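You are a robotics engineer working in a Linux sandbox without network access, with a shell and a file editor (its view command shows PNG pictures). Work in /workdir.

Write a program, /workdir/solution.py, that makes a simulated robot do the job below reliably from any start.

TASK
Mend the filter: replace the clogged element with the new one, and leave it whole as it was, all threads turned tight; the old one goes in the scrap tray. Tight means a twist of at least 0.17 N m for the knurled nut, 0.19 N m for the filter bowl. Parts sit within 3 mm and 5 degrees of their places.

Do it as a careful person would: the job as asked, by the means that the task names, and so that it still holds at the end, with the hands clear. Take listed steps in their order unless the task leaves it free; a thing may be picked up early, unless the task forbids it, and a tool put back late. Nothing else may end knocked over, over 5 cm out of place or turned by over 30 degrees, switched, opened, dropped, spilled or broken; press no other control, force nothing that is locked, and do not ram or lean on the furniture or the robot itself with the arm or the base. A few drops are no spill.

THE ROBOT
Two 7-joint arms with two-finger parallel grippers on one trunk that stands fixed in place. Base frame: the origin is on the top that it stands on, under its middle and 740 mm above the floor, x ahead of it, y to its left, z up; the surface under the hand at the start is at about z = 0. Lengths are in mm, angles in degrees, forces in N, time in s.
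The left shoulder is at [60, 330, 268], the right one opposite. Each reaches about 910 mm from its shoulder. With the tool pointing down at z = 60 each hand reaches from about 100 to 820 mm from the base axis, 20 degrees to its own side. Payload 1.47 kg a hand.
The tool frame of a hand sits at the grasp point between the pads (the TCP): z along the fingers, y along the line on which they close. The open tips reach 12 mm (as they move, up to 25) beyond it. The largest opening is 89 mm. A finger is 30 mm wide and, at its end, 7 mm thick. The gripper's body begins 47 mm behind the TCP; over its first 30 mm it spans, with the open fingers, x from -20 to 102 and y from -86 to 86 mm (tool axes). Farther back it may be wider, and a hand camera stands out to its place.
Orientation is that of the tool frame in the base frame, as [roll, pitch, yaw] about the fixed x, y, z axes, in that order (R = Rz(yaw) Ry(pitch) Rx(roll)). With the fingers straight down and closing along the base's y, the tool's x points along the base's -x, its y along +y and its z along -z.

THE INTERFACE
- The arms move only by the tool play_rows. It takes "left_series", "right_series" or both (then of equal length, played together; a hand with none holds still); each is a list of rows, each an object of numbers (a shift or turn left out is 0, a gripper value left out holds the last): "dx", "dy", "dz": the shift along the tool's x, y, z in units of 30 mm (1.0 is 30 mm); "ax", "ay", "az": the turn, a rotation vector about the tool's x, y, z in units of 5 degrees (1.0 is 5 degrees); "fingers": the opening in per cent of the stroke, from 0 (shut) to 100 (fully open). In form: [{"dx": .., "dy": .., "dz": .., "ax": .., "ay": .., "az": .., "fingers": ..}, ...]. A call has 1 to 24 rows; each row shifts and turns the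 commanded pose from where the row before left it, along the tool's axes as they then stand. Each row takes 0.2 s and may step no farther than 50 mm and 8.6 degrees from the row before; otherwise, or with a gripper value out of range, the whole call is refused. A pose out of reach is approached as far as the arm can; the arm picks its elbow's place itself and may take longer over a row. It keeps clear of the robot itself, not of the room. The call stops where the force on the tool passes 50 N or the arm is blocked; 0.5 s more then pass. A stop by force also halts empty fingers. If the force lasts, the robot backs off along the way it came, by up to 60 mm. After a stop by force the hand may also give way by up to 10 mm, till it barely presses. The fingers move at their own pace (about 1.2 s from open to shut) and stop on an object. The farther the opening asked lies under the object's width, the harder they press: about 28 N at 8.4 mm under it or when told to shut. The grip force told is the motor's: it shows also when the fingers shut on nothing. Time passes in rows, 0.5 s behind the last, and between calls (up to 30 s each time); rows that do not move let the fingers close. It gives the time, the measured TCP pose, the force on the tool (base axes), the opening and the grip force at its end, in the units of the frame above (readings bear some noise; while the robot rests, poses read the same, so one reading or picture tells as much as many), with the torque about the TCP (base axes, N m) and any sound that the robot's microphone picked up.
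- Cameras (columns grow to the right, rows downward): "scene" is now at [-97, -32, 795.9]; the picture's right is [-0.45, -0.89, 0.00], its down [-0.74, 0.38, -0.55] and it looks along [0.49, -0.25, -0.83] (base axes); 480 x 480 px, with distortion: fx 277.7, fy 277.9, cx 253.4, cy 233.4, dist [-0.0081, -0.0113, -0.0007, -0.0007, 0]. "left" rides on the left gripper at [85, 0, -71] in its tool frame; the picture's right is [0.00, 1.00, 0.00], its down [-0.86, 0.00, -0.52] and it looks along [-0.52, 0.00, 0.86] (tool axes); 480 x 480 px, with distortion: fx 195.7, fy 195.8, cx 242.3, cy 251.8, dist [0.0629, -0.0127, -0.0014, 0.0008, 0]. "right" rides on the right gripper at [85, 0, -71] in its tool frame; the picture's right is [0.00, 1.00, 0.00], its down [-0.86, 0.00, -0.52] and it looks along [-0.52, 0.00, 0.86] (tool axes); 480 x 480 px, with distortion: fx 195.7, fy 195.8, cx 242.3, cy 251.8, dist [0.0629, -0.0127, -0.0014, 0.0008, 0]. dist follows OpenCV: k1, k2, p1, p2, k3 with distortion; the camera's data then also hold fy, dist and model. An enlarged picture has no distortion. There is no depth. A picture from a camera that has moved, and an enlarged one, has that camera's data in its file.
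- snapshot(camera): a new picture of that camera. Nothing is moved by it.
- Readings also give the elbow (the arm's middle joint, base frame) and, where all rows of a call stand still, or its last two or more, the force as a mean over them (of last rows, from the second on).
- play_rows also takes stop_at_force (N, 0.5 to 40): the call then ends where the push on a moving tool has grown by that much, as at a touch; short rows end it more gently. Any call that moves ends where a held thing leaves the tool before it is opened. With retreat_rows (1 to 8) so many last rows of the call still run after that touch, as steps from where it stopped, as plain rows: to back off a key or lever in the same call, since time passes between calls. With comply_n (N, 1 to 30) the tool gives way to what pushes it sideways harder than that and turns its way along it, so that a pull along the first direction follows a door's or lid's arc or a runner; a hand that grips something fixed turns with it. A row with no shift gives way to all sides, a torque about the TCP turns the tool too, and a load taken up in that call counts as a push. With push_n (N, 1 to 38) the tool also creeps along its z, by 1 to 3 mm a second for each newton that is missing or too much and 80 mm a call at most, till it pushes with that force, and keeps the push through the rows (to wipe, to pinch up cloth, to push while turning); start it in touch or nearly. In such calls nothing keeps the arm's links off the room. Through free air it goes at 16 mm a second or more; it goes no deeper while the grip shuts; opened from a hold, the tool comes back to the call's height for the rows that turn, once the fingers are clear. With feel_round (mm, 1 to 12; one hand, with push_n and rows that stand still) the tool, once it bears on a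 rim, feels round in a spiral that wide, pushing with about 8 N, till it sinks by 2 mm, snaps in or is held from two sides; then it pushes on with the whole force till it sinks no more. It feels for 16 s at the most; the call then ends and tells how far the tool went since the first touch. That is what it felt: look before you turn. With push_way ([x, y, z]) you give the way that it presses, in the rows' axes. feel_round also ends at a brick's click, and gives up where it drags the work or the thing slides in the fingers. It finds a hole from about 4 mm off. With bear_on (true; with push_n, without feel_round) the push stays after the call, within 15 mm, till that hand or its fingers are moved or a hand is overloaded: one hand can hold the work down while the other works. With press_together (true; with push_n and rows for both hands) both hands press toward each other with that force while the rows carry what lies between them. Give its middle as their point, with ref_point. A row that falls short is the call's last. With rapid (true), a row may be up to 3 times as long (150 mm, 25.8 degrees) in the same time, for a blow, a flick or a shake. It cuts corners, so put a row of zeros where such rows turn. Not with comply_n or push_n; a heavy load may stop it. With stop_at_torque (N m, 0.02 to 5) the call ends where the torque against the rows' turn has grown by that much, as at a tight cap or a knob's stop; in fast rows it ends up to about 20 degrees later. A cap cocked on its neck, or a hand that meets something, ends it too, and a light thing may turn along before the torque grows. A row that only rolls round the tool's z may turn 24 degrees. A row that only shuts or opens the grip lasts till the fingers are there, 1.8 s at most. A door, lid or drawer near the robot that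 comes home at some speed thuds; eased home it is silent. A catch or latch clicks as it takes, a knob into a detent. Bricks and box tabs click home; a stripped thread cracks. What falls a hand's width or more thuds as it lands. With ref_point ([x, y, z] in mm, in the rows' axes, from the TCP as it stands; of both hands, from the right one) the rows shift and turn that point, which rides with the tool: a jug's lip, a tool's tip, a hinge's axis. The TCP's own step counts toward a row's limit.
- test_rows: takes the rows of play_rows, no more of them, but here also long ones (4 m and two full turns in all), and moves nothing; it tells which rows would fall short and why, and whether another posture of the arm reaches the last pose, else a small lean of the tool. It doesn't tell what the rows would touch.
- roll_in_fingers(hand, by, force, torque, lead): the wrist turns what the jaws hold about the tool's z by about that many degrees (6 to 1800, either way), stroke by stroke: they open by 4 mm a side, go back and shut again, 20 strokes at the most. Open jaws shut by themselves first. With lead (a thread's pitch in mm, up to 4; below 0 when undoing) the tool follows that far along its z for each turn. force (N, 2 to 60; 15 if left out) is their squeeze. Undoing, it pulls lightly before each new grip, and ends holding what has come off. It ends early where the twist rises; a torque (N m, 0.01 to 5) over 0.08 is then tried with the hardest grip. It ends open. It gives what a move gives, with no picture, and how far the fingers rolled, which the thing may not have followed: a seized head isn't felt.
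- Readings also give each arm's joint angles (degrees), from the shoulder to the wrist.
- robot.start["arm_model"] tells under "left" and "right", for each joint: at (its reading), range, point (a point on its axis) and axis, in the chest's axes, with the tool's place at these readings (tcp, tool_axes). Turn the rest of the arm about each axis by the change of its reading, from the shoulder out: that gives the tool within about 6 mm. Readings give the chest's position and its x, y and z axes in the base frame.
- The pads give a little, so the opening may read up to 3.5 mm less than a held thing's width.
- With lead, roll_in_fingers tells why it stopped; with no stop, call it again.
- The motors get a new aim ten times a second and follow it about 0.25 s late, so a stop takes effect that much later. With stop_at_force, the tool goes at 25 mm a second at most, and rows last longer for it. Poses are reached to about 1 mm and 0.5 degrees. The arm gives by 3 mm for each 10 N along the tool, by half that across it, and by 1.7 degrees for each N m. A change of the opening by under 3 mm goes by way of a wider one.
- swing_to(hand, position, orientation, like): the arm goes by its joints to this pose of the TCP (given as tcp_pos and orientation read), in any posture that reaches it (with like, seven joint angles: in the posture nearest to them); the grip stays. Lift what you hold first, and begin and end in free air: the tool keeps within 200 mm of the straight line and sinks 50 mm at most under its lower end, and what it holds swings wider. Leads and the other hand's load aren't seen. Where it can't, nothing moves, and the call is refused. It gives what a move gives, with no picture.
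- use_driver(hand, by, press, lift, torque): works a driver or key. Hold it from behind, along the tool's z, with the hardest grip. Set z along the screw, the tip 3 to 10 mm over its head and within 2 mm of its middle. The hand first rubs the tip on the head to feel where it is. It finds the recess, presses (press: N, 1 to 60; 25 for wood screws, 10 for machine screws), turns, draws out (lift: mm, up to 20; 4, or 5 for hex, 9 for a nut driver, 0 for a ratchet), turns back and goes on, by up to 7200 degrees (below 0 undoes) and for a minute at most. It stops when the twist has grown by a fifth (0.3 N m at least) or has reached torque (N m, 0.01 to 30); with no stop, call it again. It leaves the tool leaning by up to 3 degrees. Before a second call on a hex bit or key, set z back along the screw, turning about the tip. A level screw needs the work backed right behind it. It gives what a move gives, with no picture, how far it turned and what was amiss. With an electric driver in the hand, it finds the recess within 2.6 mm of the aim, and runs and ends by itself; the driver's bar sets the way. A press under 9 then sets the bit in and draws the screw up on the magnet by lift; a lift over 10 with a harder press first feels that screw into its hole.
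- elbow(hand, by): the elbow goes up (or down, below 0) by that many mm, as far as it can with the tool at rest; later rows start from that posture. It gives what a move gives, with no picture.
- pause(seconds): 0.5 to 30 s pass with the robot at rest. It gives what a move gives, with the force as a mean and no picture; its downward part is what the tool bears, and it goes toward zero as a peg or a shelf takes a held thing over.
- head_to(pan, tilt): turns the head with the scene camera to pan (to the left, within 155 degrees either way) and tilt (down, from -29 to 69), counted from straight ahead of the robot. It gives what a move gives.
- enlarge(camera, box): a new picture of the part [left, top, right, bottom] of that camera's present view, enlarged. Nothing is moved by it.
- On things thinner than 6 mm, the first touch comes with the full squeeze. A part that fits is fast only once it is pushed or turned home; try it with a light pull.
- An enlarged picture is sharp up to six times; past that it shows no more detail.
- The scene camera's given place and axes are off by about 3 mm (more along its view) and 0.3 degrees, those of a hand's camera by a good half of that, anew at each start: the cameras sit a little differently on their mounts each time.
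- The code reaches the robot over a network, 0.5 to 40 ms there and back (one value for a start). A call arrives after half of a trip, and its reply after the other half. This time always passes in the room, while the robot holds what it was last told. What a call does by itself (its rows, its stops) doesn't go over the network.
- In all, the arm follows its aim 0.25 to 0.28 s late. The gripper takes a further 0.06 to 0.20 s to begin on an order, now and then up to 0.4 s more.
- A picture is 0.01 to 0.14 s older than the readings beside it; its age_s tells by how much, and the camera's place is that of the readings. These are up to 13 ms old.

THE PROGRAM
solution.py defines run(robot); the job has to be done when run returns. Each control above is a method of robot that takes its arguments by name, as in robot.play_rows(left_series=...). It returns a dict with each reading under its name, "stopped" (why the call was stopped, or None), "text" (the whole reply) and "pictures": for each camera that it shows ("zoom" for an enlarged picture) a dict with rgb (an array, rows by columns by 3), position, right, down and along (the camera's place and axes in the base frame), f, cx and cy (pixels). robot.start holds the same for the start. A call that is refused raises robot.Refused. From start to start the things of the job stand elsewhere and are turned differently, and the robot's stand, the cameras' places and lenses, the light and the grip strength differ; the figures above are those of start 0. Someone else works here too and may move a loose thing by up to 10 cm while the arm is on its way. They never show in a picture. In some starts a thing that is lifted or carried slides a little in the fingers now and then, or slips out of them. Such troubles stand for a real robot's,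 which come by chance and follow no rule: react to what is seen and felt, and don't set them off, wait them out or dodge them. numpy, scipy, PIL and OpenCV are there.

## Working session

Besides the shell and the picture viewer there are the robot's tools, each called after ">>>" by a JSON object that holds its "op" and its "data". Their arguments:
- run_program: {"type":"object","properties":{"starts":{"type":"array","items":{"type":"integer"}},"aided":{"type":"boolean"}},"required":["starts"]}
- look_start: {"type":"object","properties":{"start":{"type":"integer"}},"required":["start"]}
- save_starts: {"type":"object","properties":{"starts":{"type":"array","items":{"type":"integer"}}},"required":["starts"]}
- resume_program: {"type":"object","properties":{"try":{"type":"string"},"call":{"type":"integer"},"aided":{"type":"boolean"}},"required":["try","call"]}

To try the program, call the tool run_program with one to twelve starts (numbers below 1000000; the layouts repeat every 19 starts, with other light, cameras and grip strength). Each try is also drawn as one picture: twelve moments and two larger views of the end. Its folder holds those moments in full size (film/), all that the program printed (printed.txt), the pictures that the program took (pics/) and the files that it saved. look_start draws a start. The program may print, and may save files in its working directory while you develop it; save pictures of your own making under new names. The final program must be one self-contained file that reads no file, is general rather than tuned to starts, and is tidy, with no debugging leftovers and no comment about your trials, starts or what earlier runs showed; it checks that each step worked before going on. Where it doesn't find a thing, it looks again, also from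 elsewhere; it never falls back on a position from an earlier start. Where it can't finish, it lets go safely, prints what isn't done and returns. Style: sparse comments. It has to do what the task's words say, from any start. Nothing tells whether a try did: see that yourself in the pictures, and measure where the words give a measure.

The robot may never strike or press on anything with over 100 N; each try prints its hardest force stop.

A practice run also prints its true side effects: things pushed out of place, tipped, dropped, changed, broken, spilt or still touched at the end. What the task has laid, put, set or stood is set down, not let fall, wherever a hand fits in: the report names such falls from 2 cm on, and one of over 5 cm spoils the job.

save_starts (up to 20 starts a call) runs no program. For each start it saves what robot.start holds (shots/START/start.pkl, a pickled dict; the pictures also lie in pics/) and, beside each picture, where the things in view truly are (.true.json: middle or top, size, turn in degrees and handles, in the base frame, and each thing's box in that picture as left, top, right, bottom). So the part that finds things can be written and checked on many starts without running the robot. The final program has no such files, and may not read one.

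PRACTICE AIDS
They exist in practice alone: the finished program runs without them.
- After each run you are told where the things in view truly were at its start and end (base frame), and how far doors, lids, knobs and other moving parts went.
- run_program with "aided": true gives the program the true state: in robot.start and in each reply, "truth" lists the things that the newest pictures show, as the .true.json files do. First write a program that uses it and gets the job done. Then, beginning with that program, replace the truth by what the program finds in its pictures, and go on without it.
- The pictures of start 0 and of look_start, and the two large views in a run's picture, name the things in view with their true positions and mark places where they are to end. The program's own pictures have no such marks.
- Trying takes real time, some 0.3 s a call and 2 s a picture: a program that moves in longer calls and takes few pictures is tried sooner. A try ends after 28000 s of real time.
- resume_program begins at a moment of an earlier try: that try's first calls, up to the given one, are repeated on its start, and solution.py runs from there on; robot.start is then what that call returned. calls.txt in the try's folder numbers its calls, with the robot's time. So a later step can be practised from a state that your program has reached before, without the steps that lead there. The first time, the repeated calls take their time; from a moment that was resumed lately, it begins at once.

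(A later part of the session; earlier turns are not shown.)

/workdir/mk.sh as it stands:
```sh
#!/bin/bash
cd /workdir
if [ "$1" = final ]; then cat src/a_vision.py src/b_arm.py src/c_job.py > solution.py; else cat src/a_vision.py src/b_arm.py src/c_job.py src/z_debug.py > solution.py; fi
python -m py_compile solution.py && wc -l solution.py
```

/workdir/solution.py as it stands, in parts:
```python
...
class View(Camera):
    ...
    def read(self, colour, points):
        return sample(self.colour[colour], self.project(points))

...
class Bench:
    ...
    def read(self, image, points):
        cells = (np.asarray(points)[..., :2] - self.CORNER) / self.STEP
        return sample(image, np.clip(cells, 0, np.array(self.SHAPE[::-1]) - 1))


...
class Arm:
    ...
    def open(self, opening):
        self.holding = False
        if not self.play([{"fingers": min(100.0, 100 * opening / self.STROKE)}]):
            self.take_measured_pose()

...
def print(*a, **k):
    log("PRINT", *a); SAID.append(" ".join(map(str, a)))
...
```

```bash
cd /workdir && sed -n 341,660p src/c_job.py; cat src/z_debug.py
```

```text
        if arm.lean < -10:
            arm.swing(arm.aim, arm.yaw)
        arm.swing(at(tcp, max(z, tcp[2])), yaw, lean if lean > -10 else 0.0)
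        if lean <= -10:
            arm.swing(arm.aim, yaw, lean)

    def approach(self, kind, stances):
        """Travel over the best of the stances that is within reach."""
        for self.stance in self.ranked(kind, stances):
            _, tcp, yaw, lean, opening = self.stance
            self.travel(tcp, yaw, lean, None if self.arm.holding else opening)
            if self.arm.can_reach(tcp):
                return
            self.failed.append(self.stance)
        raise Setback(f"the arm doesn't reach the place for the {kind.name}")

    def sink(self, target, kind):
        if not self.arm.move(target, step=5.0, stop_at_force=8.0) and self.arm.position[2] > target[2] + 3:
            raise Setback(f"the hand met something at the {kind.name}")

    def grip(self, kind, pose, tcp):
        """From above the part, go down round it and shut the fingers."""
        arm, opening = self.arm, self.arm.reading("opening")
        self.sink(tcp, kind)
        if not arm.shut(width_of(kind)):
            arm.open(opening)
            raise Setback(f"the fingers missed the {kind.name}")
        foot, axis = arm.to_tool(pose)
        self.held, self.hold = kind, Pose(foot * [1, 0, 1], unit(axis * [1, 0, 1]))
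        self.misreading = np.zeros((2, 3))

    def drag_clear(self, kind):
        """Press the finger tips on a low part, and draw it to where there is more room."""
        def room_along(shift):
            points = at(centre, 5) + np.outer([0.1, 0.3, 0.5, 0.75, 1], shift)
            gaps = np.array([min(clearance(thing, point[None]) for thing in things) for point in points]) - kind.radius
            return (np.minimum(gaps, 5 * gaps) - self.bench.read(self.bench.beyond, points)
                    + 0.5 * np.minimum(apart(points, arm.shoulder), 240)).sum()

        arm, pose, things = self.arm, self.loose[kind], self.things_beside(kind)
        centre = middle(kind, pose)
        touch = at(centre, solid_of(kind, pose).height + tip_reach(0))
        self.approach(kind, [Stance(cost + 300 * shift.any(), touch + shift, yaw, lean, 0.0)
                             for cost, yaw, lean in self.bearings(centre, [0]) for shift in [0 * X, *ring(7, 8)]])
        self.sink(self.stance.tcp + 8 * UP, kind)
        if not arm.move(self.stance.tcp - 5 * UP, step=1.5, stop_at_force=3.0):
            arm.wipe(max(ring(45, 24), key=room_along))

    def pick_up(self, kind):
        arm, pose = self.arm, self.loose[kind]
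        stances = self.gripping(kind, pose, self.grip_bearings(kind, pose))
        if (is_lying(pose) or kind.height < 20) and self.ranked(kind, stances)[0].cost > 2800:
            self.drag_clear(kind)
            raise Setback(f"the fingers have no room round the {kind.name}")
        self.approach(kind, stances)
        self.sink(self.stance.tcp + (kind.bite + 25) * UP, kind)
        seen, score = fit_resting(self.look_at(kind, pose, 13), kind, pose, 7)
        if score < (0.35 if is_lying(pose) else 0.45) or abs(seen.axis @ pose.axis) < 0.99:
            raise Setback(f"the {kind.name} isn't where it was")
        self.loose[kind], tcp = seen, self.stance.tcp + middle(kind, seen) - middle(kind, pose)
        arm.move(at(tcp, arm.aim[2]))
        self.grip(kind, seen, tcp)
        self.failed = [stance for stance in self.failed if apart(stance.tcp, tcp) > 50]
        self.measure_hold(fresh=True)

    def release(self):
        self.arm.open(width_of(self.held) + 18)
        self.arm.move(self.arm.aim + (self.held.bite + 12) * UP, step=12.0)

    def upright_lean(self):
        return np.degrees(np.arctan2(-self.hold.axis[0], -self.hold.axis[2]))

    def holds_upright(self):
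        """Whether the hand can lean far enough to fit the held part."""
        return -13 < self.upright_lean() < (13 if self.held in THREADS else 35)

    def resting_lean(self, near):
        """The nearest lean at which the held part stands or lies level."""
        return near + (self.upright_lean() - near + 45) % 90 - 45

    def underside(self):
        return hull(self.held, self.arm.to_base(self.hold), 0)[:, 2].min()

    def over(self, spot, floor, yaw, lean):
        """The TCP at which the held part rests on a floor, with its middle over a spot."""
        turn = attitude(yaw, lean)
        return at(spot - turn.apply(middle(self.held, self.hold))[:len(spot)],
                  floor - turn.apply(hull(self.held, self.hold, 0))[:, 2].min())

    def set_down(self, spot, floor):
        arm, kind = self.arm, self.held
        for height, step in ((30, 5.0), (-15, 1.5)):
            self.measure_hold()
            lean = self.resting_lean(arm.lean)
            if abs(lean - arm.lean) > 1:
                arm.move(at(self.over(spot, floor, arm.yaw, lean), arm.aim[2]), lean=lean)
            if not arm.move(self.over(spot, floor + height, arm.yaw, arm.lean), step=step, stop_at_force=4.0):
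                break
        else:
            raise Setback(f"the {kind.name} didn't touch down")
        if self.measure_hold() and self.underside() > floor + 12:
            self.taken.append(spot)
            raise Setback(f"something is in the way of the {kind.name}")
        self.loose[kind] = arm.to_base(self.hold)
        self.release()

    def park(self, tip=True):
        """Set the held part down on a bare spot; tip a tumbled one toward upright, or turn it for a better grip."""
        arm, kind = self.arm, self.held
        lean = self.resting_lean(arm.lean)
        tumble = wrapped(lean - self.upright_lean())
        if tip and abs(tumble) > 45 and lean > TIP_FROM - 8 and (abs(tumble + 90) > 45 or kind not in THREADS):
            lean -= TIP_FROM - TIP_TO
        patch = np.vstack([ring(radius, 16) for radius in np.linspace(4, kind.radius + 12, 5)])
        for _ in range(4):
            spot = self.choose_spot(kind, lean)
            yaw = arm.azimuth(spot) - 50
            self.travel(spot - (35 + 2 * kind.radius) * heading(yaw), yaw, 0.0)
            if self.look().read("plain", spot + patch).mean() > 0.85:
                break
            self.taken.append(spot)
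        self.approach(kind, self.parking(spot, lean))
        self.set_down(spot, 0.0)

    # Working on the filter

    def foot_height(self):
        return self.arm.to_base(self.hold).foot[2]

    def grip_on_filter(self, kind, lean, wrists):
        pose = Pose(at(self.axis, self.fitted[kind]), UP)
        self.approach(kind, [Stance(cost, grasp_point(kind, pose, yaw, lean), yaw, lean, width_of(kind) + 22)
                             for cost, yaw, lean in self.bearings(self.axis, [lean], wrists)])
        self.grip(kind, pose, self.stance.tcp)

    def regrip(self, kind, wrist):
        """Let go, turn the wrist back and grip the part again."""
        arm, pose = self.arm, Pose(at(self.axis, self.fitted[kind]), UP)
        arm.open(width_of(kind) + 12)
        arm.move(grasp_point(kind, pose, arm.yaw, 0.0), lean=0.0)
        arm.roll(arm.azimuth(self.axis) - wrist - arm.yaw)
        self.grip(kind, pose, arm.aim)

    def comes_off(self):
        """A light pull; a part that holds is left as it was."""
        start = self.arm.aim
        if self.arm.move(start + 6 * UP, step=2.0, stop_at_force=6.0):
            return True
        self.arm.move(start)
        return False

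    def unscrew(self, kind):
        thread = THREADS[kind]
        self.grip_on_filter(kind, 0.0, [WOUND])
        if self.fitted[kind] > kind.seat + 3 and self.comes_off():
            return
        for _ in range(30):
            self.arm.roll(WOUND - UNWOUND)
            self.fitted[kind] = min(self.fitted[kind] + thread.pitch * (WOUND - UNWOUND) / 360, thread.start)
            if self.fitted[kind] > kind.seat + 3 and self.comes_off():
                return
            self.regrip(kind, WOUND)
        raise Stuck(f"the {kind.name} doesn't come off")

    def take_off(self, kind):
        if kind in THREADS:
            self.unscrew(kind)
        else:
            self.grip_on_filter(kind, self.least_lean(kind), range(-30, 61, 10))
        self.measure_hold(fresh=True)
        del self.fitted[kind]
        self.loose[kind] = Pose(at(self.axis, 0), UP)
        self.arm.move(self.arm.aim + (ROD_TOP + 8 - self.foot_height()) * UP, step=10.0)

    def lower_on(self, kind):
        """Lower the held part over the rod till it rests on its seat or thread."""
        arm = self.arm
        rest = THREADS[kind].start if kind in THREADS else kind.seat
        if not self.measure_hold() or not self.holds_upright():
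            raise Setback(f"the {kind.name} has shifted in the fingers")
        arm.move(at(self.axis, CRUISE - 10), lean=self.upright_lean(), point=self.hold.foot)
        if rest < 60:
            arm.move(at(self.axis, rest + 22), point=self.hold.foot, step=5.0, stop_at_force=4.0)
        for slack in (1.0, 2.2, 2.2):
            self.measure_hold()
            arm.move(at(self.axis, self.foot_height() + 1), lean=self.upright_lean(), point=self.hold.foot)
            arm.move(at(self.axis, rest - 8), point=self.hold.foot, step=1.5, stop_at_force=4.0)
            self.measure_hold()
            if self.foot_height() < rest + slack:
                return
            arm.feel_down()
            if self.foot_height() < rest + 2.2:
                return
        raise Setback(f"the {kind.name} doesn't go on")

    def screw_on(self, kind):
        arm, thread = self.arm, THREADS[kind]
        self.hold = arm.to_tool(Pose(at(self.axis, self.foot_height()), UP))
        margin = 1.5
        for _ in range(30):
            start, yaw = arm.yaw, arm.azimuth(self.axis) - WOUND
            level = max(self.fitted[kind] - thread.pitch * (start - yaw) / 360 - 0.5, kind.seat)
            free = arm.move(at(self.axis, level), yaw, point=self.hold.foot, stop_at_torque=0.12)
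            self.fitted[kind] = max(self.fitted[kind] - thread.pitch * (start - arm.yaw) / 360, kind.seat)
            if not free:
                self.regrip(kind, -20.0)
                if arm.twist(margin * thread.tight, thread.pitch):
                    return
                margin = max(margin - 0.07, 1.15)
            self.regrip(kind, UNWOUND)
        raise Setback(f"the {kind.name} doesn't get tight")

    def put_on(self, kind):
        wrists = [UNWOUND] if kind in THREADS else WRISTS
        self.approach(kind, self.placing(self.axis, kind.seat, self.upright_lean(), wrists))
        self.lower_on(kind)
        del self.loose[kind]
        self.fitted[kind] = THREADS[kind].start if kind in THREADS else kind.seat
        if kind in THREADS:
            self.screw_on(kind)
        self.release()
        if not self.find_on_rod(kind):
            del self.fitted[kind]
            raise Setback(f"the {kind.name} isn't on the filter")
        if self.fitted[kind] > kind.seat + 3.5:
            raise Setback(f"the {kind.name} sits too high")
        self.fitted[kind] = kind.seat

    # The steps

    def take(self, kind):
        if kind not in self.fitted:
            self.locate(kind)
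        if kind in self.fitted:
            self.take_off(kind)
        else:
            self.pick_up(kind)

    def take_upright(self, kind):
        """Take the part so that it can be stood up; a tumbled one is set down and gripped anew till it is."""
        for _ in range(6):
            if self.arm.holding:
                self.park()
            self.take(kind)
            if self.holds_upright():
                return
        raise Stuck(f"the {kind.name} can't be stood up")

    def lay_aside(self, kind):
        if not self.arm.holding or abs(self.upright_lean()) > 35:
            self.take_upright(kind)
        self.park()

    def discard_old(self):
        if not self.arm.holding:
            if self.setbacks > 5 and OLD not in self.fitted:
                self.locate(OLD)
                if OLD in self.loose and outside(self.tray, middle(OLD, self.loose[OLD])) < -15:
                    return
            self.take(OLD)
        lean = self.resting_lean(self.arm.lean)
        self.locate_tray()
        spot = self.tray.centre
        self.approach(OLD, self.placing(spot, TRAY_FLOOR, lean))
        self.set_down(spot, TRAY_FLOOR)
        self.locate_tray()
        if outside(self.tray, spot) > -15:
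            raise Setback("the scrap tray has been moved")

    def fit(self, kind):
        self.take_upright(kind)
        self.put_on(kind)

    def note_fall(self):
        """The part is somewhere under the hand, and may be lying."""
        centre = middle(self.held, self.arm.to_base(self.hold))
        self.loose[self.held] = Pose(at(centre, self.held.radius) - self.held.height / 2 * X, X)

    def attempt(self, step):
        for self.setbacks in range(12):
            try:
                return step()
            except Setback as setback:
                print(f"Trying again: {setback}.")
                if self.stance and not isinstance(setback, Slip):
                    self.failed.append(self.stance)
                if self.held in self.fitted and self.arm.holding:
                    self.arm.open(width_of(self.held) + 18)
                elif self.held not in self.fitted and isinstance(setback, Slip):
                    self.note_fall()
        raise Stuck("too many tries")

    def withdraw(self):
        """Put down what the hand holds, and lift the hand clear."""
        for step in [partial(self.park, tip=False)] * bool(self.arm.holding) + [partial(self.rise, 240.0)]:
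            try:
                self.attempt(step)
            except (Stuck, self.robot.Refused) as trouble:
                print(f"The hand may not be clear: {trouble}.")


def run(robot):
    job = Job(robot)
    steps = [("find the filter and the tray", job.survey), ("find the new element", partial(job.locate, NEW))]
    steps += [(f"take off the {kind.name}", partial(job.lay_aside, kind)) for kind in (BOWL, NUT, DISC)]
    steps += [("put the clogged element in the scrap tray", job.discard_old)]
    steps += [(f"fit the {kind.name}", partial(job.fit, kind)) for kind in (NEW, DISC, NUT, BOWL)]
    try:
        while steps:
            job.attempt(steps[0][1])
            steps.pop(0)
        print("The filter is mended.")
    except (Stuck, robot.Refused) as trouble:
        print(f"Stopped: {trouble}. Not done: {'; '.join(name for name, _ in steps)}.")
    job.withdraw()


import pickle, traceback, time
_run = run
np.set_printoptions(precision=1, suppress=True, linewidth=200)
LOG = open("log.txt", "w", buffering=1)
_print = print
def log(*a): _print(*a, file=LOG)
class Spy:
    def __init__(s, robot):
        s.robot, s.start, s.Refused, s.n, s.truth, s.t = robot, robot.start, robot.Refused, 0, {}, 0
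        s.minelbow = 0; s.maxf = 0
    def __getattr__(s, name):
        f = getattr(s.robot, name)
        def call(**kw):
            s.n += 1
            try:
                r = f(**kw)
            except s.Refused as e:
                log(s.n, name, "REFUSED", str(e)[:300], {k: v for k, v in kw.items() if "series" not in k})
                raise
            if isinstance(r.get("truth"), list):
                s.truth.update({t["name"]: t for t in r["truth"] if "centre" in t})
            if name in ("snapshot", "enlarge"):
                pickle.dump({"pictures": r["pictures"], "truth": r.get("truth", [])}, open(f"p{s.n:04d}.pkl", "wb"))
                log(s.n, name, [(t["name"][:5], t["centre"], t["tilt"]) for t in r.get("truth", []) if "centre" in t and t["name"][:3] in ("new", "clo", "blu", "knu", "fil", "scr") and "plug" not in t["name"]])
            elif "right_tcp_pos" in r:
                s.t = r["time_s"]
                extra = [l for l in r["text"].split("\n") if not l.startswith(("time_s", "left_", "right_", "chest", "head pan", "stopped")) and "allow a turn" not in l]
                j = r["right_joint angles"]
                log(s.n, name[:5], s.t, len(kw.get("right_series", [])), *r["right_tcp_pos"], "/", *r["right_orientation"], "F", *r["right_contact_force"], "Tz", r["right_wrist_torque"][2], "o", r["right_opening"], r["right_finger_force"], "J1", j[0], "el", r["right_elbow"][1], "|", (r["stopped"] or "")[:160], *[e[:200] for e in extra], "#", j, r["right_elbow"])
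                s.minelbow = min(s.minelbow, r["right_elbow"][1]); s.maxf = max(s.maxf, np.linalg.norm(r["right_contact_force"]))
            else:
                log(s.n, name, r["text"][:200].replace("\n", " "))
            return r
        return call
def traced(cls, name):
    f = getattr(cls, name)
    def g(self, *a, **k):
        log(">>", name, *[x.name for x in a if isinstance(x, Kind)])
        r = f(self, *a, **k)
        if name == "measure_filter": log("   axis", self.axis, "mount", self.mount, "yaw", self.body and self.body[0].yaw)
        elif name == "measure_hold": log("   hold", self.hold.foot, round(self.upright_lean(), 1), "mid", middle(self.held, self.arm.to_base(self.hold)), r)
        elif name in ("grip",): log("   hold", self.hold.foot, round(self.upright_lean(), 1))
        elif name == "approach": log("   stance w", round(self.arm.azimuth(self.arm.aim) - self.arm.yaw), "lean", round(self.arm.lean), "cost", round(self.stance.cost), "open", self.stance.opening)
        elif name == "locate_tray": log("   tray", self.tray[:2])
        elif r is not None: log("  ", name, "->", r)
        return r
    setattr(cls, name, g)
for n in "measure_filter locate find_on_rod locate_tray measure_hold approach choose_spot grip pick_up set_down park unscrew take_off lower_on screw_on put_on".split():
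    traced(Job, n)
_fit_part, _fit_stack = fit_part, fit_stack
def fit_part(view, kind, *a, **k):
    r = _fit_part(view, kind, *a, **k); log("   fit", kind.name, middle(kind, r[0]), np.round(100 * r[0].axis), round(r[1], 2)); return r
def fit_stack(*a):
    r = _fit_stack(*a); log("   stack", r[0], round(r[1], 2)); return r
KINDS = {k.name: k for k in (BOWL, NUT, DISC, OLD, NEW)}
def save_state(job, step):
    d = {k: v for k, v in job.__dict__.items() if k in ("white", "mount", "axis", "misreading", "taken")}
    d.update(tray=job.tray and tuple(job.tray), body=job.body and [tuple(b) for b in job.body])
    d.update(loose={k.name: tuple(p) for k, p in job.loose.items()}, fitted={k.name: z for k, z in job.fitted.items()},
             held=job.held and job.held.name, hold=job.hold and tuple(job.hold), holding=job.arm.holding, step=step)
    if job.bench is not None and not hasattr(job, "saved_bench"):
        pickle.dump(job.bench.__dict__, open("bench.pkl", "wb")); job.saved_bench = True
    pickle.dump(d, open(f"s{job.robot.n:04d}.pkl", "wb"))
_attempt = Job.attempt
def step_name(step): return (step.func.__name__, getattr((step.args + (0,))[0], 'name', None)) if isinstance(step, partial) else (step.__name__, None)
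def attempt(self, step):
    name = step_name(step)
    def wrapped_step():
        log("== STEP", name, "at call", self.robot.n); save_state(self, name)
        return step()
    return _attempt(self, wrapped_step)
Job.attempt = attempt
SAID = []
def print(*a, **k):
    log("PRINT", *a); SAID.append(" ".join(map(str, a)))
def run(robot):
    spy = Spy(robot)
    try:
        _run(spy)
    except Exception:
        log(traceback.format_exc()); SAID.append(traceback.format_exc()[-400:])
    _print("retries", sum("Trying" in s for s in SAID), [s[:130] if "Error" not in s else s for s in SAID if "Trying" not in s], "t", spy.t, "n", spy.n, "el", spy.minelbow, "cpu", round(time.process_time()))
```

```bash
cd /workdir && ./mk.sh final && awk 'length>120{print FILENAME": "FNR}' solution.py; python - <<'E'
import ast,re,collections
src=open('solution.py').read()
t=ast.parse(src)
names=collections.Counter(re.findall(r'[A-Za-z_][A-Za-z_0-9]*',src))
for n in ast.walk(t):
    if isinstance(n,(ast.FunctionDef,ast.ClassDef)) and names[n.name]<2: print('unused def',n.name)
    if isinstance(n,ast.Name) and isinstance(n.ctx,ast.Store) and names[n.id]<2: print('unused name',n.id)
    if isinstance(n,ast.Attribute) and isinstance(n.ctx,ast.Store) and names[n.attr]<2: print('unused attr',n.attr)
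    if isinstance(n,(ast.Import,ast.ImportFrom)):
        for a in n.names:
            if names[(a.asname or a.name)]<2: print('unused import',a.name)
# per function unused locals
for f in ast.walk(t):
    if isinstance(f,ast.FunctionDef):
        st={n.id for n in ast.walk(f) if isinstance(n,ast.Name) and isinstance(n.ctx,ast.Store)}|{a.arg for a in f.args.args}
        ld={n.id for n in ast.walk(f) if isinstance(n,ast.Name) and isinstance(n.ctx,ast.Load)}
        u=st-ld-{'_','self'}
        if u: print(f.name,u)
E
grep -n "open(\|truth\|pickle\|print(" solution.py
```

```text
1339 solution.py
592:            self.open(self.holding + 10)
656:    def open(self, opening):
1023:            arm.open(opening)
1050:            arm.open(opening)
1091:        self.arm.open(width_of(self.held) + 18)
1163:        arm.open(width_of(kind) + 12)
1308:                print(f"Trying again: {setback}.")
1312:                    self.arm.open(width_of(self.held) + 18)
1323:                print(f"The hand may not be clear: {trouble}.")
1336:        print("The filter is mended.")
1338:        print(f"Stopped: {trouble}. Not done: {'; '.join(name for name, _ in steps)}.")
```

>>> {"op": "run_program", "data": {"starts": [300,301,302,303,304,305,306,307,308,309], "aided": false}}

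```text
start 300: the program ran to its end; ended at 753 s after 491 calls; force stops 0; side effects: none; picture: runs/045_start300/film.png
truly, at the start (base frame, mm): new element middle [222.0, -243.0, 25.0], turned 54.0 degrees; blue end disc middle [285.0, -155.0, 89.0], turned -90.0 degrees; knurled nut middle [285.0, -155.0, 101.0], turned -90.0 degrees; filter bowl middle [285.0, -155.0, 77.0], turned -90.0 degrees; clogged element middle [285.0, -155.0, 59.0], turned -90.0 degrees; scrap tray top [275.0, -345.0, 4.0], turned -90.0 degrees; leaflet middle [491.0, -113.0, 133.0], turned -99.0 degrees; scrap tray middle [275.0, -345.0, 15.0], turned -90.0 degrees
truly, at the end (base frame, mm): new element middle [285.0, -154.0, 59.0], turned 113.0 degrees; blue end disc middle [285.0, -155.0, 88.0], turned -90.0 degrees; knurled nut middle [285.0, -155.0, 100.0], turned -14.0 degrees; filter bowl middle [285.0, -155.0, 77.0], turned -4.0 degrees; clogged element middle [277.0, -345.0, 29.0], turned -132.0 degrees; scrap tray top [275.0, -345.0, 4.0], turned -90.0 degrees; leaflet middle [491.0, -113.0, 133.0], turned -99.0 degrees; scrap tray middle [275.0, -345.0, 15.0], turned -90.0 degrees; wiring chart middle [574.0, 515.0, 133.0], turned -90.0 degrees; yellow plug middle [317.0, 249.0, 6.0], turned -180.0 degrees; blue plug middle [281.0, 349.0, 7.0], turned -180.0 degrees
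Trying again: the filter bowl isn't where it was.
The filter is mended.

start 301: the program ran to its end; ended at 810 s after 524 calls; force stops 0; side effects: none; picture: runs/045_start301/film.png
truly, at the start (base frame, mm): new element middle [240.0, -38.0, 25.0], turned -85.0 degrees; blue end disc middle [285.0, -155.0, 89.0], turned -90.0 degrees; knurled nut middle [285.0, -155.0, 101.0], turned -90.0 degrees; filter bowl middle [285.0, -155.0, 77.0], turned -90.0 degrees; clogged element middle [285.0, -155.0, 59.0], turned -90.0 degrees; scrap tray top [275.0, -345.0, 4.0], turned -90.0 degrees; leaflet middle [529.0, -76.0, 133.0], turned -94.0 degrees; scrap tray middle [275.0, -345.0, 15.0], turned -90.0 degrees
truly, at the end (base frame, mm): new element middle [286.0, -155.0, 59.0], turned -155.0 degrees; blue end disc middle [285.0, -155.0, 88.0], turned -120.0 degrees; knurled nut middle [285.0, -155.0, 100.0], turned -13.0 degrees; filter bowl middle [285.0, -155.0, 77.0], turned -45.0 degrees; clogged element middle [280.0, -344.0, 29.0], turned -126.0 degrees; scrap tray top [275.0, -345.0, 4.0], turned -90.0 degrees; leaflet middle [529.0, -76.0, 133.0], turned -94.0 degrees; scrap tray middle [275.0, -345.0, 15.0], turned -90.0 degrees; wiring chart middle [574.0, 515.0, 133.0], turned -90.0 degrees; yellow plug middle [317.0, 249.0, 6.0], turned -180.0 degrees; blue plug middle [281.0, 349.0, 7.0], turned -180.0 degrees
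Trying again: the filter bowl has shifted in the fingers.
The filter is mended.

start 302: the program ran to its end; ended at 751 s after 486 calls; force stops 0; side effects: none; picture: runs/045_start302/film.png
truly, at the start (base frame, mm): new element middle [220.0, -292.0, 25.0], turned 179.0 degrees; blue end disc middle [335.0, -205.0, 89.0], turned -90.0 degrees; knurled nut middle [335.0, -205.0, 101.0], turned -90.0 degrees; filter bowl middle [335.0, -205.0, 77.0], turned -90.0 degrees; clogged element middle [335.0, -205.0, 59.0], turned -90.0 degrees; scrap tray top [325.0, -395.0, 4.0], turned -90.0 degrees; leaflet middle [537.0, -231.0, 133.0], turned -90.0 degrees; scrap tray middle [325.0, -395.0, 15.0], turned -90.0 degrees; yellow plug middle [367.0, 199.0, 6.0], turned -180.0 degrees
truly, at the end (base frame, mm): new element middle [334.0, -205.0, 59.0], turned -172.0 degrees; blue end disc middle [334.0, -205.0, 88.0], turned -91.0 degrees; knurled nut middle [335.0, -205.0, 100.0], turned -25.0 degrees; filter bowl middle [335.0, -205.0, 77.0], turned -13.0 degrees; clogged element middle [327.0, -396.0, 29.0], turned -109.0 degrees; scrap tray top [325.0, -395.0, 4.0], turned -90.0 degrees; leaflet middle [537.0, -231.0, 133.0], turned -90.0 degrees; scrap tray middle [325.0, -395.0, 15.0], turned -90.0 degrees; blue plug middle [331.0, 299.0, 7.0], turned -180.0 degrees; wiring chart middle [624.0, 465.0, 133.0], turned -90.0 degrees; yellow plug middle [367.0, 199.0, 6.0], turned -180.0 degrees; purple plug middle [296.0, 251.0, 7.0], turned -180.0 degrees; red plug middle [262.0, 281.0, 6.0], turned 180.0 degrees
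The filter is mended.

start 303: the program ran to its end; ended at 758 s after 487 calls; force stops 0; side effects: none; picture: runs/045_start303/film.png
truly, at the start (base frame, mm): new element middle [107.0, -35.0, 25.0], turned 30.0 degrees; blue end disc middle [235.0, -155.0, 89.0], turned -90.0 degrees; knurled nut middle [235.0, -155.0, 101.0], turned -90.0 degrees; filter bowl middle [235.0, -155.0, 77.0], turned -90.0 degrees; clogged element middle [235.0, -155.0, 59.0], turned -90.0 degrees; scrap tray top [225.0, -345.0, 4.0], turned -90.0 degrees; leaflet middle [453.0, -253.0, 133.0], turned -79.0 degrees; scrap tray middle [225.0, -345.0, 15.0], turned -90.0 degrees
truly, at the end (base frame, mm): new element middle [235.0, -155.0, 59.0], turned 53.0 degrees; blue end disc middle [235.0, -155.0, 88.0], turned -91.0 degrees; knurled nut middle [235.0, -155.0, 100.0], turned -30.0 degrees; filter bowl middle [235.0, -155.0, 77.0], turned -11.0 degrees; clogged element middle [229.0, -344.0, 29.0], turned -130.0 degrees; scrap tray top [225.0, -345.0, 4.0], turned -90.0 degrees; leaflet middle [453.0, -253.0, 133.0], turned -79.0 degrees; scrap tray middle [225.0, -345.0, 15.0], turned -90.0 degrees; wiring chart middle [524.0, 515.0, 133.0], turned -90.0 degrees; yellow plug middle [267.0, 249.0, 6.0], turned -180.0 degrees
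The filter is mended.

start 304: the program ran to its end; ended at 780 s after 492 calls; force stops 0; side effects: none; picture: runs/045_start304/film.png
truly, at the start (base frame, mm): new element middle [438.0, -54.0, 25.0], turned 176.0 degrees; blue end disc middle [335.0, -205.0, 89.0], turned -90.0 degrees; knurled nut middle [335.0, -205.0, 101.0], turned -90.0 degrees; filter bowl middle [335.0, -205.0, 77.0], turned -90.0 degrees; clogged element middle [335.0, -205.0, 59.0], turned -90.0 degrees; scrap tray top [325.0, -395.0, 4.0], turned -90.0 degrees; leaflet middle [596.0, -171.0, 133.0], turned -88.0 degrees; scrap tray middle [325.0, -395.0, 15.0], turned -90.0 degrees; yellow plug middle [367.0, 199.0, 6.0], turned -180.0 degrees; purple plug middle [296.0, 251.0, 7.0], turned -180.0 degrees
truly, at the end (base frame, mm): new element middle [335.0, -205.0, 59.0], turned 155.0 degrees; blue end disc middle [335.0, -205.0, 88.0], turned -40.0 degrees; knurled nut middle [335.0, -205.0, 100.0], turned -130.0 degrees; filter bowl middle [335.0, -205.0, 77.0], turned -14.0 degrees; clogged element middle [325.0, -396.0, 29.0], turned -119.0 degrees; scrap tray top [325.0, -395.0, 4.0], turned -90.0 degrees; leaflet middle [596.0, -171.0, 133.0], turned -88.0 degrees; scrap tray middle [325.0, -395.0, 15.0], turned -90.0 degrees; blue plug middle [331.0, 299.0, 7.0], turned -180.0 degrees; wiring chart middle [624.0, 465.0, 133.0], turned -90.0 degrees; purple plug middle [296.0, 251.0, 7.0], turned -180.0 degrees; yellow plug middle [367.0, 199.0, 6.0], turned -180.0 degrees; red plug middle [262.0, 281.0, 6.0], turned 180.0 degrees
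The filter is mended.

start 305: the program ran to its end; ended at 791 s after 505 calls; force stops 0; side effects: none; picture: runs/045_start305/film.png
truly, at the start (base frame, mm): new element middle [114.0, -228.0, 25.0], turned 170.0 degrees; blue end disc middle [285.0, -155.0, 89.0], turned -90.0 degrees; knurled nut middle [285.0, -155.0, 101.0], turned -90.0 degrees; filter bowl middle [285.0, -155.0, 77.0], turned -90.0 degrees; clogged element middle [285.0, -155.0, 59.0], turned -90.0 degrees; scrap tray top [275.0, -345.0, 4.0], turned -90.0 degrees; scrap tray middle [275.0, -345.0, 15.0], turned -90.0 degrees; leaflet middle [469.0, -246.0, 133.0], turned -98.0 degrees
truly, at the end (base frame, mm): new element middle [285.0, -155.0, 59.0], turned 166.0 degrees; blue end disc middle [285.0, -154.0, 88.0], turned -90.0 degrees; knurled nut middle [285.0, -155.0, 100.0], turned -79.0 degrees; filter bowl middle [285.0, -155.0, 77.0], turned -5.0 degrees; clogged element middle [277.0, -346.0, 29.0], turned -102.0 degrees; scrap tray top [275.0, -345.0, 4.0], turned -90.0 degrees; leaflet middle [469.0, -246.0, 133.0], turned -98.0 degrees; scrap tray middle [275.0, -345.0, 15.0], turned -90.0 degrees; wiring chart middle [574.0, 515.0, 133.0], turned -90.0 degrees; yellow plug middle [317.0, 249.0, 6.0], turned -180.0 degrees; blue plug middle [281.0, 349.0, 7.0], turned -180.0 degrees
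Trying again: the part slipped out of the fingers.
The filter is mended.

start 306: the program ran to its end; ended at 756 s after 488 calls; force stops 0; side effects: none; picture: runs/045_start306/film.png
truly, at the start (base frame, mm): new element middle [88.0, -164.0, 25.0], turned 98.0 degrees; blue end disc middle [285.0, -155.0, 89.0], turned -90.0 degrees; knurled nut middle [285.0, -155.0, 101.0], turned -90.0 degrees; filter bowl middle [285.0, -155.0, 77.0], turned -90.0 degrees; clogged element middle [285.0, -155.0, 59.0], turned -90.0 degrees; scrap tray top [275.0, -345.0, 4.0], turned -90.0 degrees; leaflet middle [506.0, -111.0, 133.0], turned -97.0 degrees; scrap tray middle [275.0, -345.0, 15.0], turned -90.0 degrees
truly, at the end (base frame, mm): new element middle [285.0, -155.0, 59.0], turned 105.0 degrees; blue end disc middle [284.0, -155.0, 88.0], turned -90.0 degrees; knurled nut middle [285.0, -155.0, 100.0], turned -16.0 degrees; filter bowl middle [285.0, -155.0, 77.0], turned -10.0 degrees; clogged element middle [278.0, -344.0, 29.0], turned -132.0 degrees; scrap tray top [275.0, -345.0, 4.0], turned -90.0 degrees; leaflet middle [506.0, -111.0, 133.0], turned -97.0 degrees; scrap tray middle [275.0, -345.0, 15.0], turned -90.0 degrees; wiring chart middle [574.0, 515.0, 133.0], turned -90.0 degrees; yellow plug middle [317.0, 249.0, 6.0], turned -180.0 degrees; blue plug middle [281.0, 349.0, 7.0], turned -180.0 degrees
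The filter is mended.

start 307: the program ran to its end; ended at 734 s after 484 calls; force stops 0; side effects: none; picture: runs/045_start307/film.png
truly, at the start (base frame, mm): new element middle [192.0, -163.0, 25.0], turned 160.0 degrees; blue end disc middle [335.0, -205.0, 89.0], turned -90.0 degrees; knurled nut middle [335.0, -205.0, 101.0], turned -90.0 degrees; filter bowl middle [335.0, -205.0, 77.0], turned -90.0 degrees; clogged element middle [335.0, -205.0, 59.0], turned -90.0 degrees; scrap tray top [325.0, -395.0, 4.0], turned -90.0 degrees; leaflet middle [571.0, -177.0, 133.0], turned -82.0 degrees; scrap tray middle [325.0, -395.0, 15.0], turned -90.0 degrees; yellow plug middle [367.0, 199.0, 6.0], turned -180.0 degrees
truly, at the end (base frame, mm): new element middle [334.0, -205.0, 59.0], turned 143.0 degrees; blue end disc middle [335.0, -205.0, 88.0], turned -91.0 degrees; knurled nut middle [335.0, -205.0, 100.0], turned -23.0 degrees; filter bowl middle [335.0, -205.0, 77.0], turned -19.0 degrees; clogged element middle [326.0, -395.0, 29.0], turned -119.0 degrees; scrap tray top [325.0, -395.0, 4.0], turned -90.0 degrees; leaflet middle [571.0, -177.0, 133.0], turned -82.0 degrees; scrap tray middle [325.0, -395.0, 15.0], turned -90.0 degrees; blue plug middle [331.0, 299.0, 7.0], turned -180.0 degrees; wiring chart middle [624.0, 465.0, 133.0], turned -90.0 degrees; purple plug middle [296.0, 251.0, 7.0], turned -180.0 degrees; yellow plug middle [367.0, 199.0, 6.0], turned -180.0 degrees; red plug middle [262.0, 281.0, 6.0], turned 180.0 degrees
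The filter is mended.

start 308: the program ran to its end; ended at 747 s after 495 calls; force stops 0; side effects: none; picture: runs/045_start308/film.png
truly, at the start (base frame, mm): new element middle [264.0, -64.0, 25.0], turned -146.0 degrees; blue end disc middle [335.0, -205.0, 89.0], turned -90.0 degrees; knurled nut middle [335.0, -205.0, 101.0], turned -90.0 degrees; filter bowl middle [335.0, -205.0, 77.0], turned -90.0 degrees; clogged element middle [335.0, -205.0, 59.0], turned -90.0 degrees; scrap tray top [325.0, -395.0, 4.0], turned -90.0 degrees; scrap tray middle [325.0, -395.0, 15.0], turned -90.0 degrees; leaflet middle [511.0, -258.0, 133.0], turned -88.0 degrees; yellow plug middle [367.0, 199.0, 6.0], turned -180.0 degrees
truly, at the end (base frame, mm): new element middle [335.0, -205.0, 59.0], turned -175.0 degrees; blue end disc middle [335.0, -205.0, 88.0], turned -100.0 degrees; knurled nut middle [335.0, -205.0, 100.0], turned 3.0 degrees; filter bowl middle [335.0, -205.0, 77.0], turned -12.0 degrees; clogged element middle [327.0, -396.0, 29.0], turned -119.0 degrees; scrap tray top [325.0, -395.0, 4.0], turned -90.0 degrees; leaflet middle [511.0, -258.0, 133.0], turned -88.0 degrees; scrap tray middle [325.0, -395.0, 15.0], turned -90.0 degrees; blue plug middle [331.0, 299.0, 7.0], turned -180.0 degrees; wiring chart middle [624.0, 465.0, 133.0], turned -90.0 degrees; purple plug middle [296.0, 251.0, 7.0], turned -180.0 degrees; yellow plug middle [367.0, 199.0, 6.0], turned -180.0 degrees; red plug middle [262.0, 281.0, 6.0], turned 180.0 degrees
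The filter is mended.

start 309: the program ran to its end; ended at 782 s after 514 calls; force stops 0; side effects: none; picture: runs/045_start309/film.png
truly, at the start (base frame, mm): new element middle [192.0, -104.0, 25.0], turned -103.0 degrees; blue end disc middle [285.0, -155.0, 89.0], turned -90.0 degrees; knurled nut middle [285.0, -155.0, 101.0], turned -90.0 degrees; filter bowl middle [285.0, -155.0, 77.0], turned -90.0 degrees; clogged element middle [285.0, -155.0, 59.0], turned -90.0 degrees; scrap tray top [275.0, -345.0, 4.0], turned -90.0 degrees; scrap tray middle [275.0, -345.0, 15.0], turned -90.0 degrees; leaflet middle [516.0, -230.0, 133.0], turned -102.0 degrees
truly, at the end (base frame, mm): new element middle [285.0, -154.0, 59.0], turned -76.0 degrees; blue end disc middle [284.0, -155.0, 88.0], turned -82.0 degrees; knurled nut middle [285.0, -155.0, 100.0], turned -132.0 degrees; filter bowl middle [285.0, -155.0, 77.0], turned -13.0 degrees; clogged element middle [279.0, -345.0, 29.0], turned -132.0 degrees; scrap tray top [275.0, -345.0, 4.0], turned -90.0 degrees; leaflet middle [516.0, -230.0, 133.0], turned -102.0 degrees; scrap tray middle [275.0, -345.0, 15.0], turned -90.0 degrees; wiring chart middle [574.0, 515.0, 133.0], turned -90.0 degrees; yellow plug middle [317.0, 249.0, 6.0], turned -180.0 degrees; blue plug middle [281.0, 349.0, 7.0], turned -180.0 degrees
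Trying again: the part slipped out of the fingers.
The filter is mended.
```

```bash
cd /workdir && cp solution.py solution_045.py && ls runs/045_start301 && head -5 runs/045_start301/calls.txt && for s in 300 301 302 303 304 305 306 307 308 309; do echo "== $s"; grep -i "roll_in" runs/045_start$s/calls.txt | cut -c1-260; done
```

```text
calls.txt
film
film.png
pics
printed.txt
solution.py
1 3.6 s play_rows
2 4.6 s swing_to
3 5.7 s swing_to
4 8.0 s swing_to
5 10.2 s swing_to
== 300
403 615.7 s roll_in_fingers
483 745.1 s roll_in_fingers
== 301
409 627.2 s roll_in_fingers
516 802.5 s roll_in_fingers
== 302
406 618.4 s roll_in_fingers
478 743.6 s roll_in_fingers
== 303
409 630.8 s roll_in_fingers
479 749.9 s roll_in_fingers
== 304
413 631.3 s roll_in_fingers
484 771.9 s roll_in_fingers
== 305
427 662.3 s roll_in_fingers
497 782.9 s roll_in_fingers
== 306
410 628.5 s roll_in_fingers
480 747.9 s roll_in_fingers
== 307
406 605.9 s roll_in_fingers
476 726.0 s roll_in_fingers
== 308
416 619.7 s roll_in_fingers
487 739.2 s roll_in_fingers
== 309
435 654.4 s roll_in_fingers
506 774.4 s roll_in_fingers
```

View /workdir/runs/045_start301/film.png

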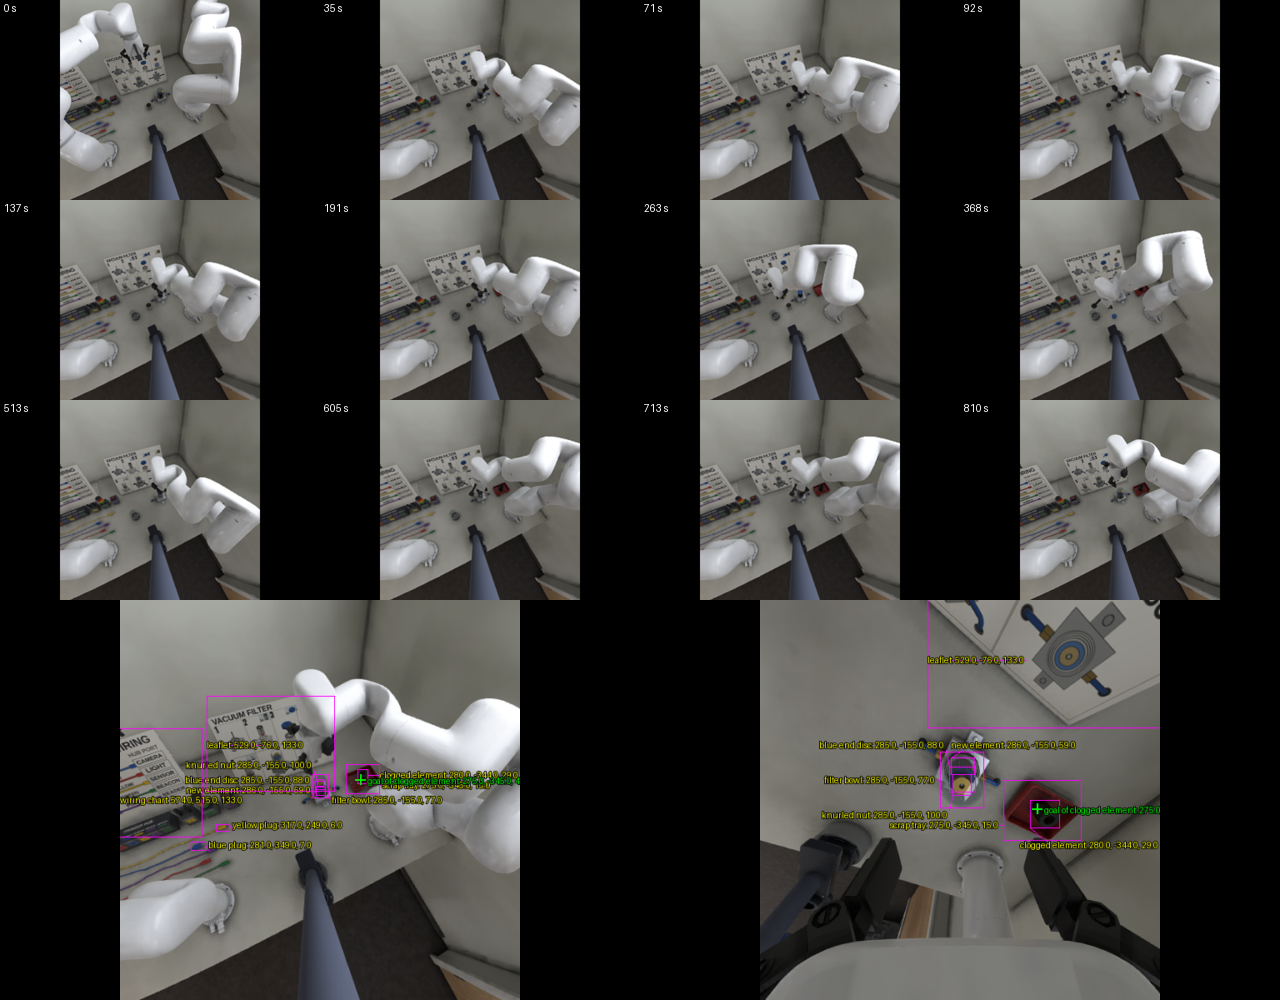

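```bash
cd /workdir && for s in 300 301 305 309; do echo "== $s"; ls runs/045_start$s/pics | grep -c png; ls runs/045_start$s/pics | grep png | tr '\n' ' ' | cut -c1-200; echo; done; cat runs/045_start305/pics/$(ls runs/045_start305/pics | grep json | sed -n 20p); cat pm.py
```

```text
== 300
73
000_left.png 000_right.png 000_scene.png 007_right.png 011_right.png 013_zoom.png 014_right.png 017_zoom.png 019_zoom.png 022_zoom.png 024_zoom.png 026_right.png 027_zoom.png 082_zoom.png 083_zoom.png

== 301
80
000_left.png 000_right.png 000_scene.png 007_right.png 011_right.png 013_zoom.png 014_right.png 017_zoom.png 019_zoom.png 022_zoom.png 024_zoom.png 028_right.png 029_zoom.png 085_zoom.png 086_zoom.png

== 305
73
000_left.png 000_right.png 000_scene.png 006_right.png 009_right.png 012_zoom.png 013_right.png 015_zoom.png 018_zoom.png 020_zoom.png 022_zoom.png 026_right.png 027_zoom.png 084_zoom.png 085_zoom.png

== 309
72
000_left.png 000_right.png 000_scene.png 006_right.png 009_right.png 012_zoom.png 013_right.png 015_zoom.png 018_zoom.png 020_zoom.png 022_zoom.png 026_right.png 027_zoom.png 084_zoom.png 085_zoom.png

{"position": [235.8, -85.9, 203.5], "right": [0.8208, 0.5713, 0.0007], "down": [0.4886, -0.7027, 0.5172], "along": [0.296, -0.4242, -0.8559], "f": 1046.6, "cx": 236.3, "cy": 16.7, "age_s": 0.05}import sys,pickle,glob
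from PIL import Image, ImageDraw
out=sys.argv[1]; cols=int(sys.argv[2]); S=int(sys.argv[3]); fs=sys.argv[4:]
rows=(len(fs)+cols-1)//cols
W=Image.new('RGB',(S*cols,S*rows))
for i,f in enumerate(fs):
    if f.endswith('pkl'):
        r=pickle.load(open(f,'rb')); im=Image.fromarray(list(r['pictures'].values())[0]['rgb'])
    else: im=Image.open(f).convert('RGB')
    im=im.resize((S,S),Image.LANCZOS)
    ImageDraw.Draw(im).text((3,3),f[-32:],fill=(255,255,0))
    W.paste(im,(S*(i%cols),S*(i//cols)))
W.save(out)
```

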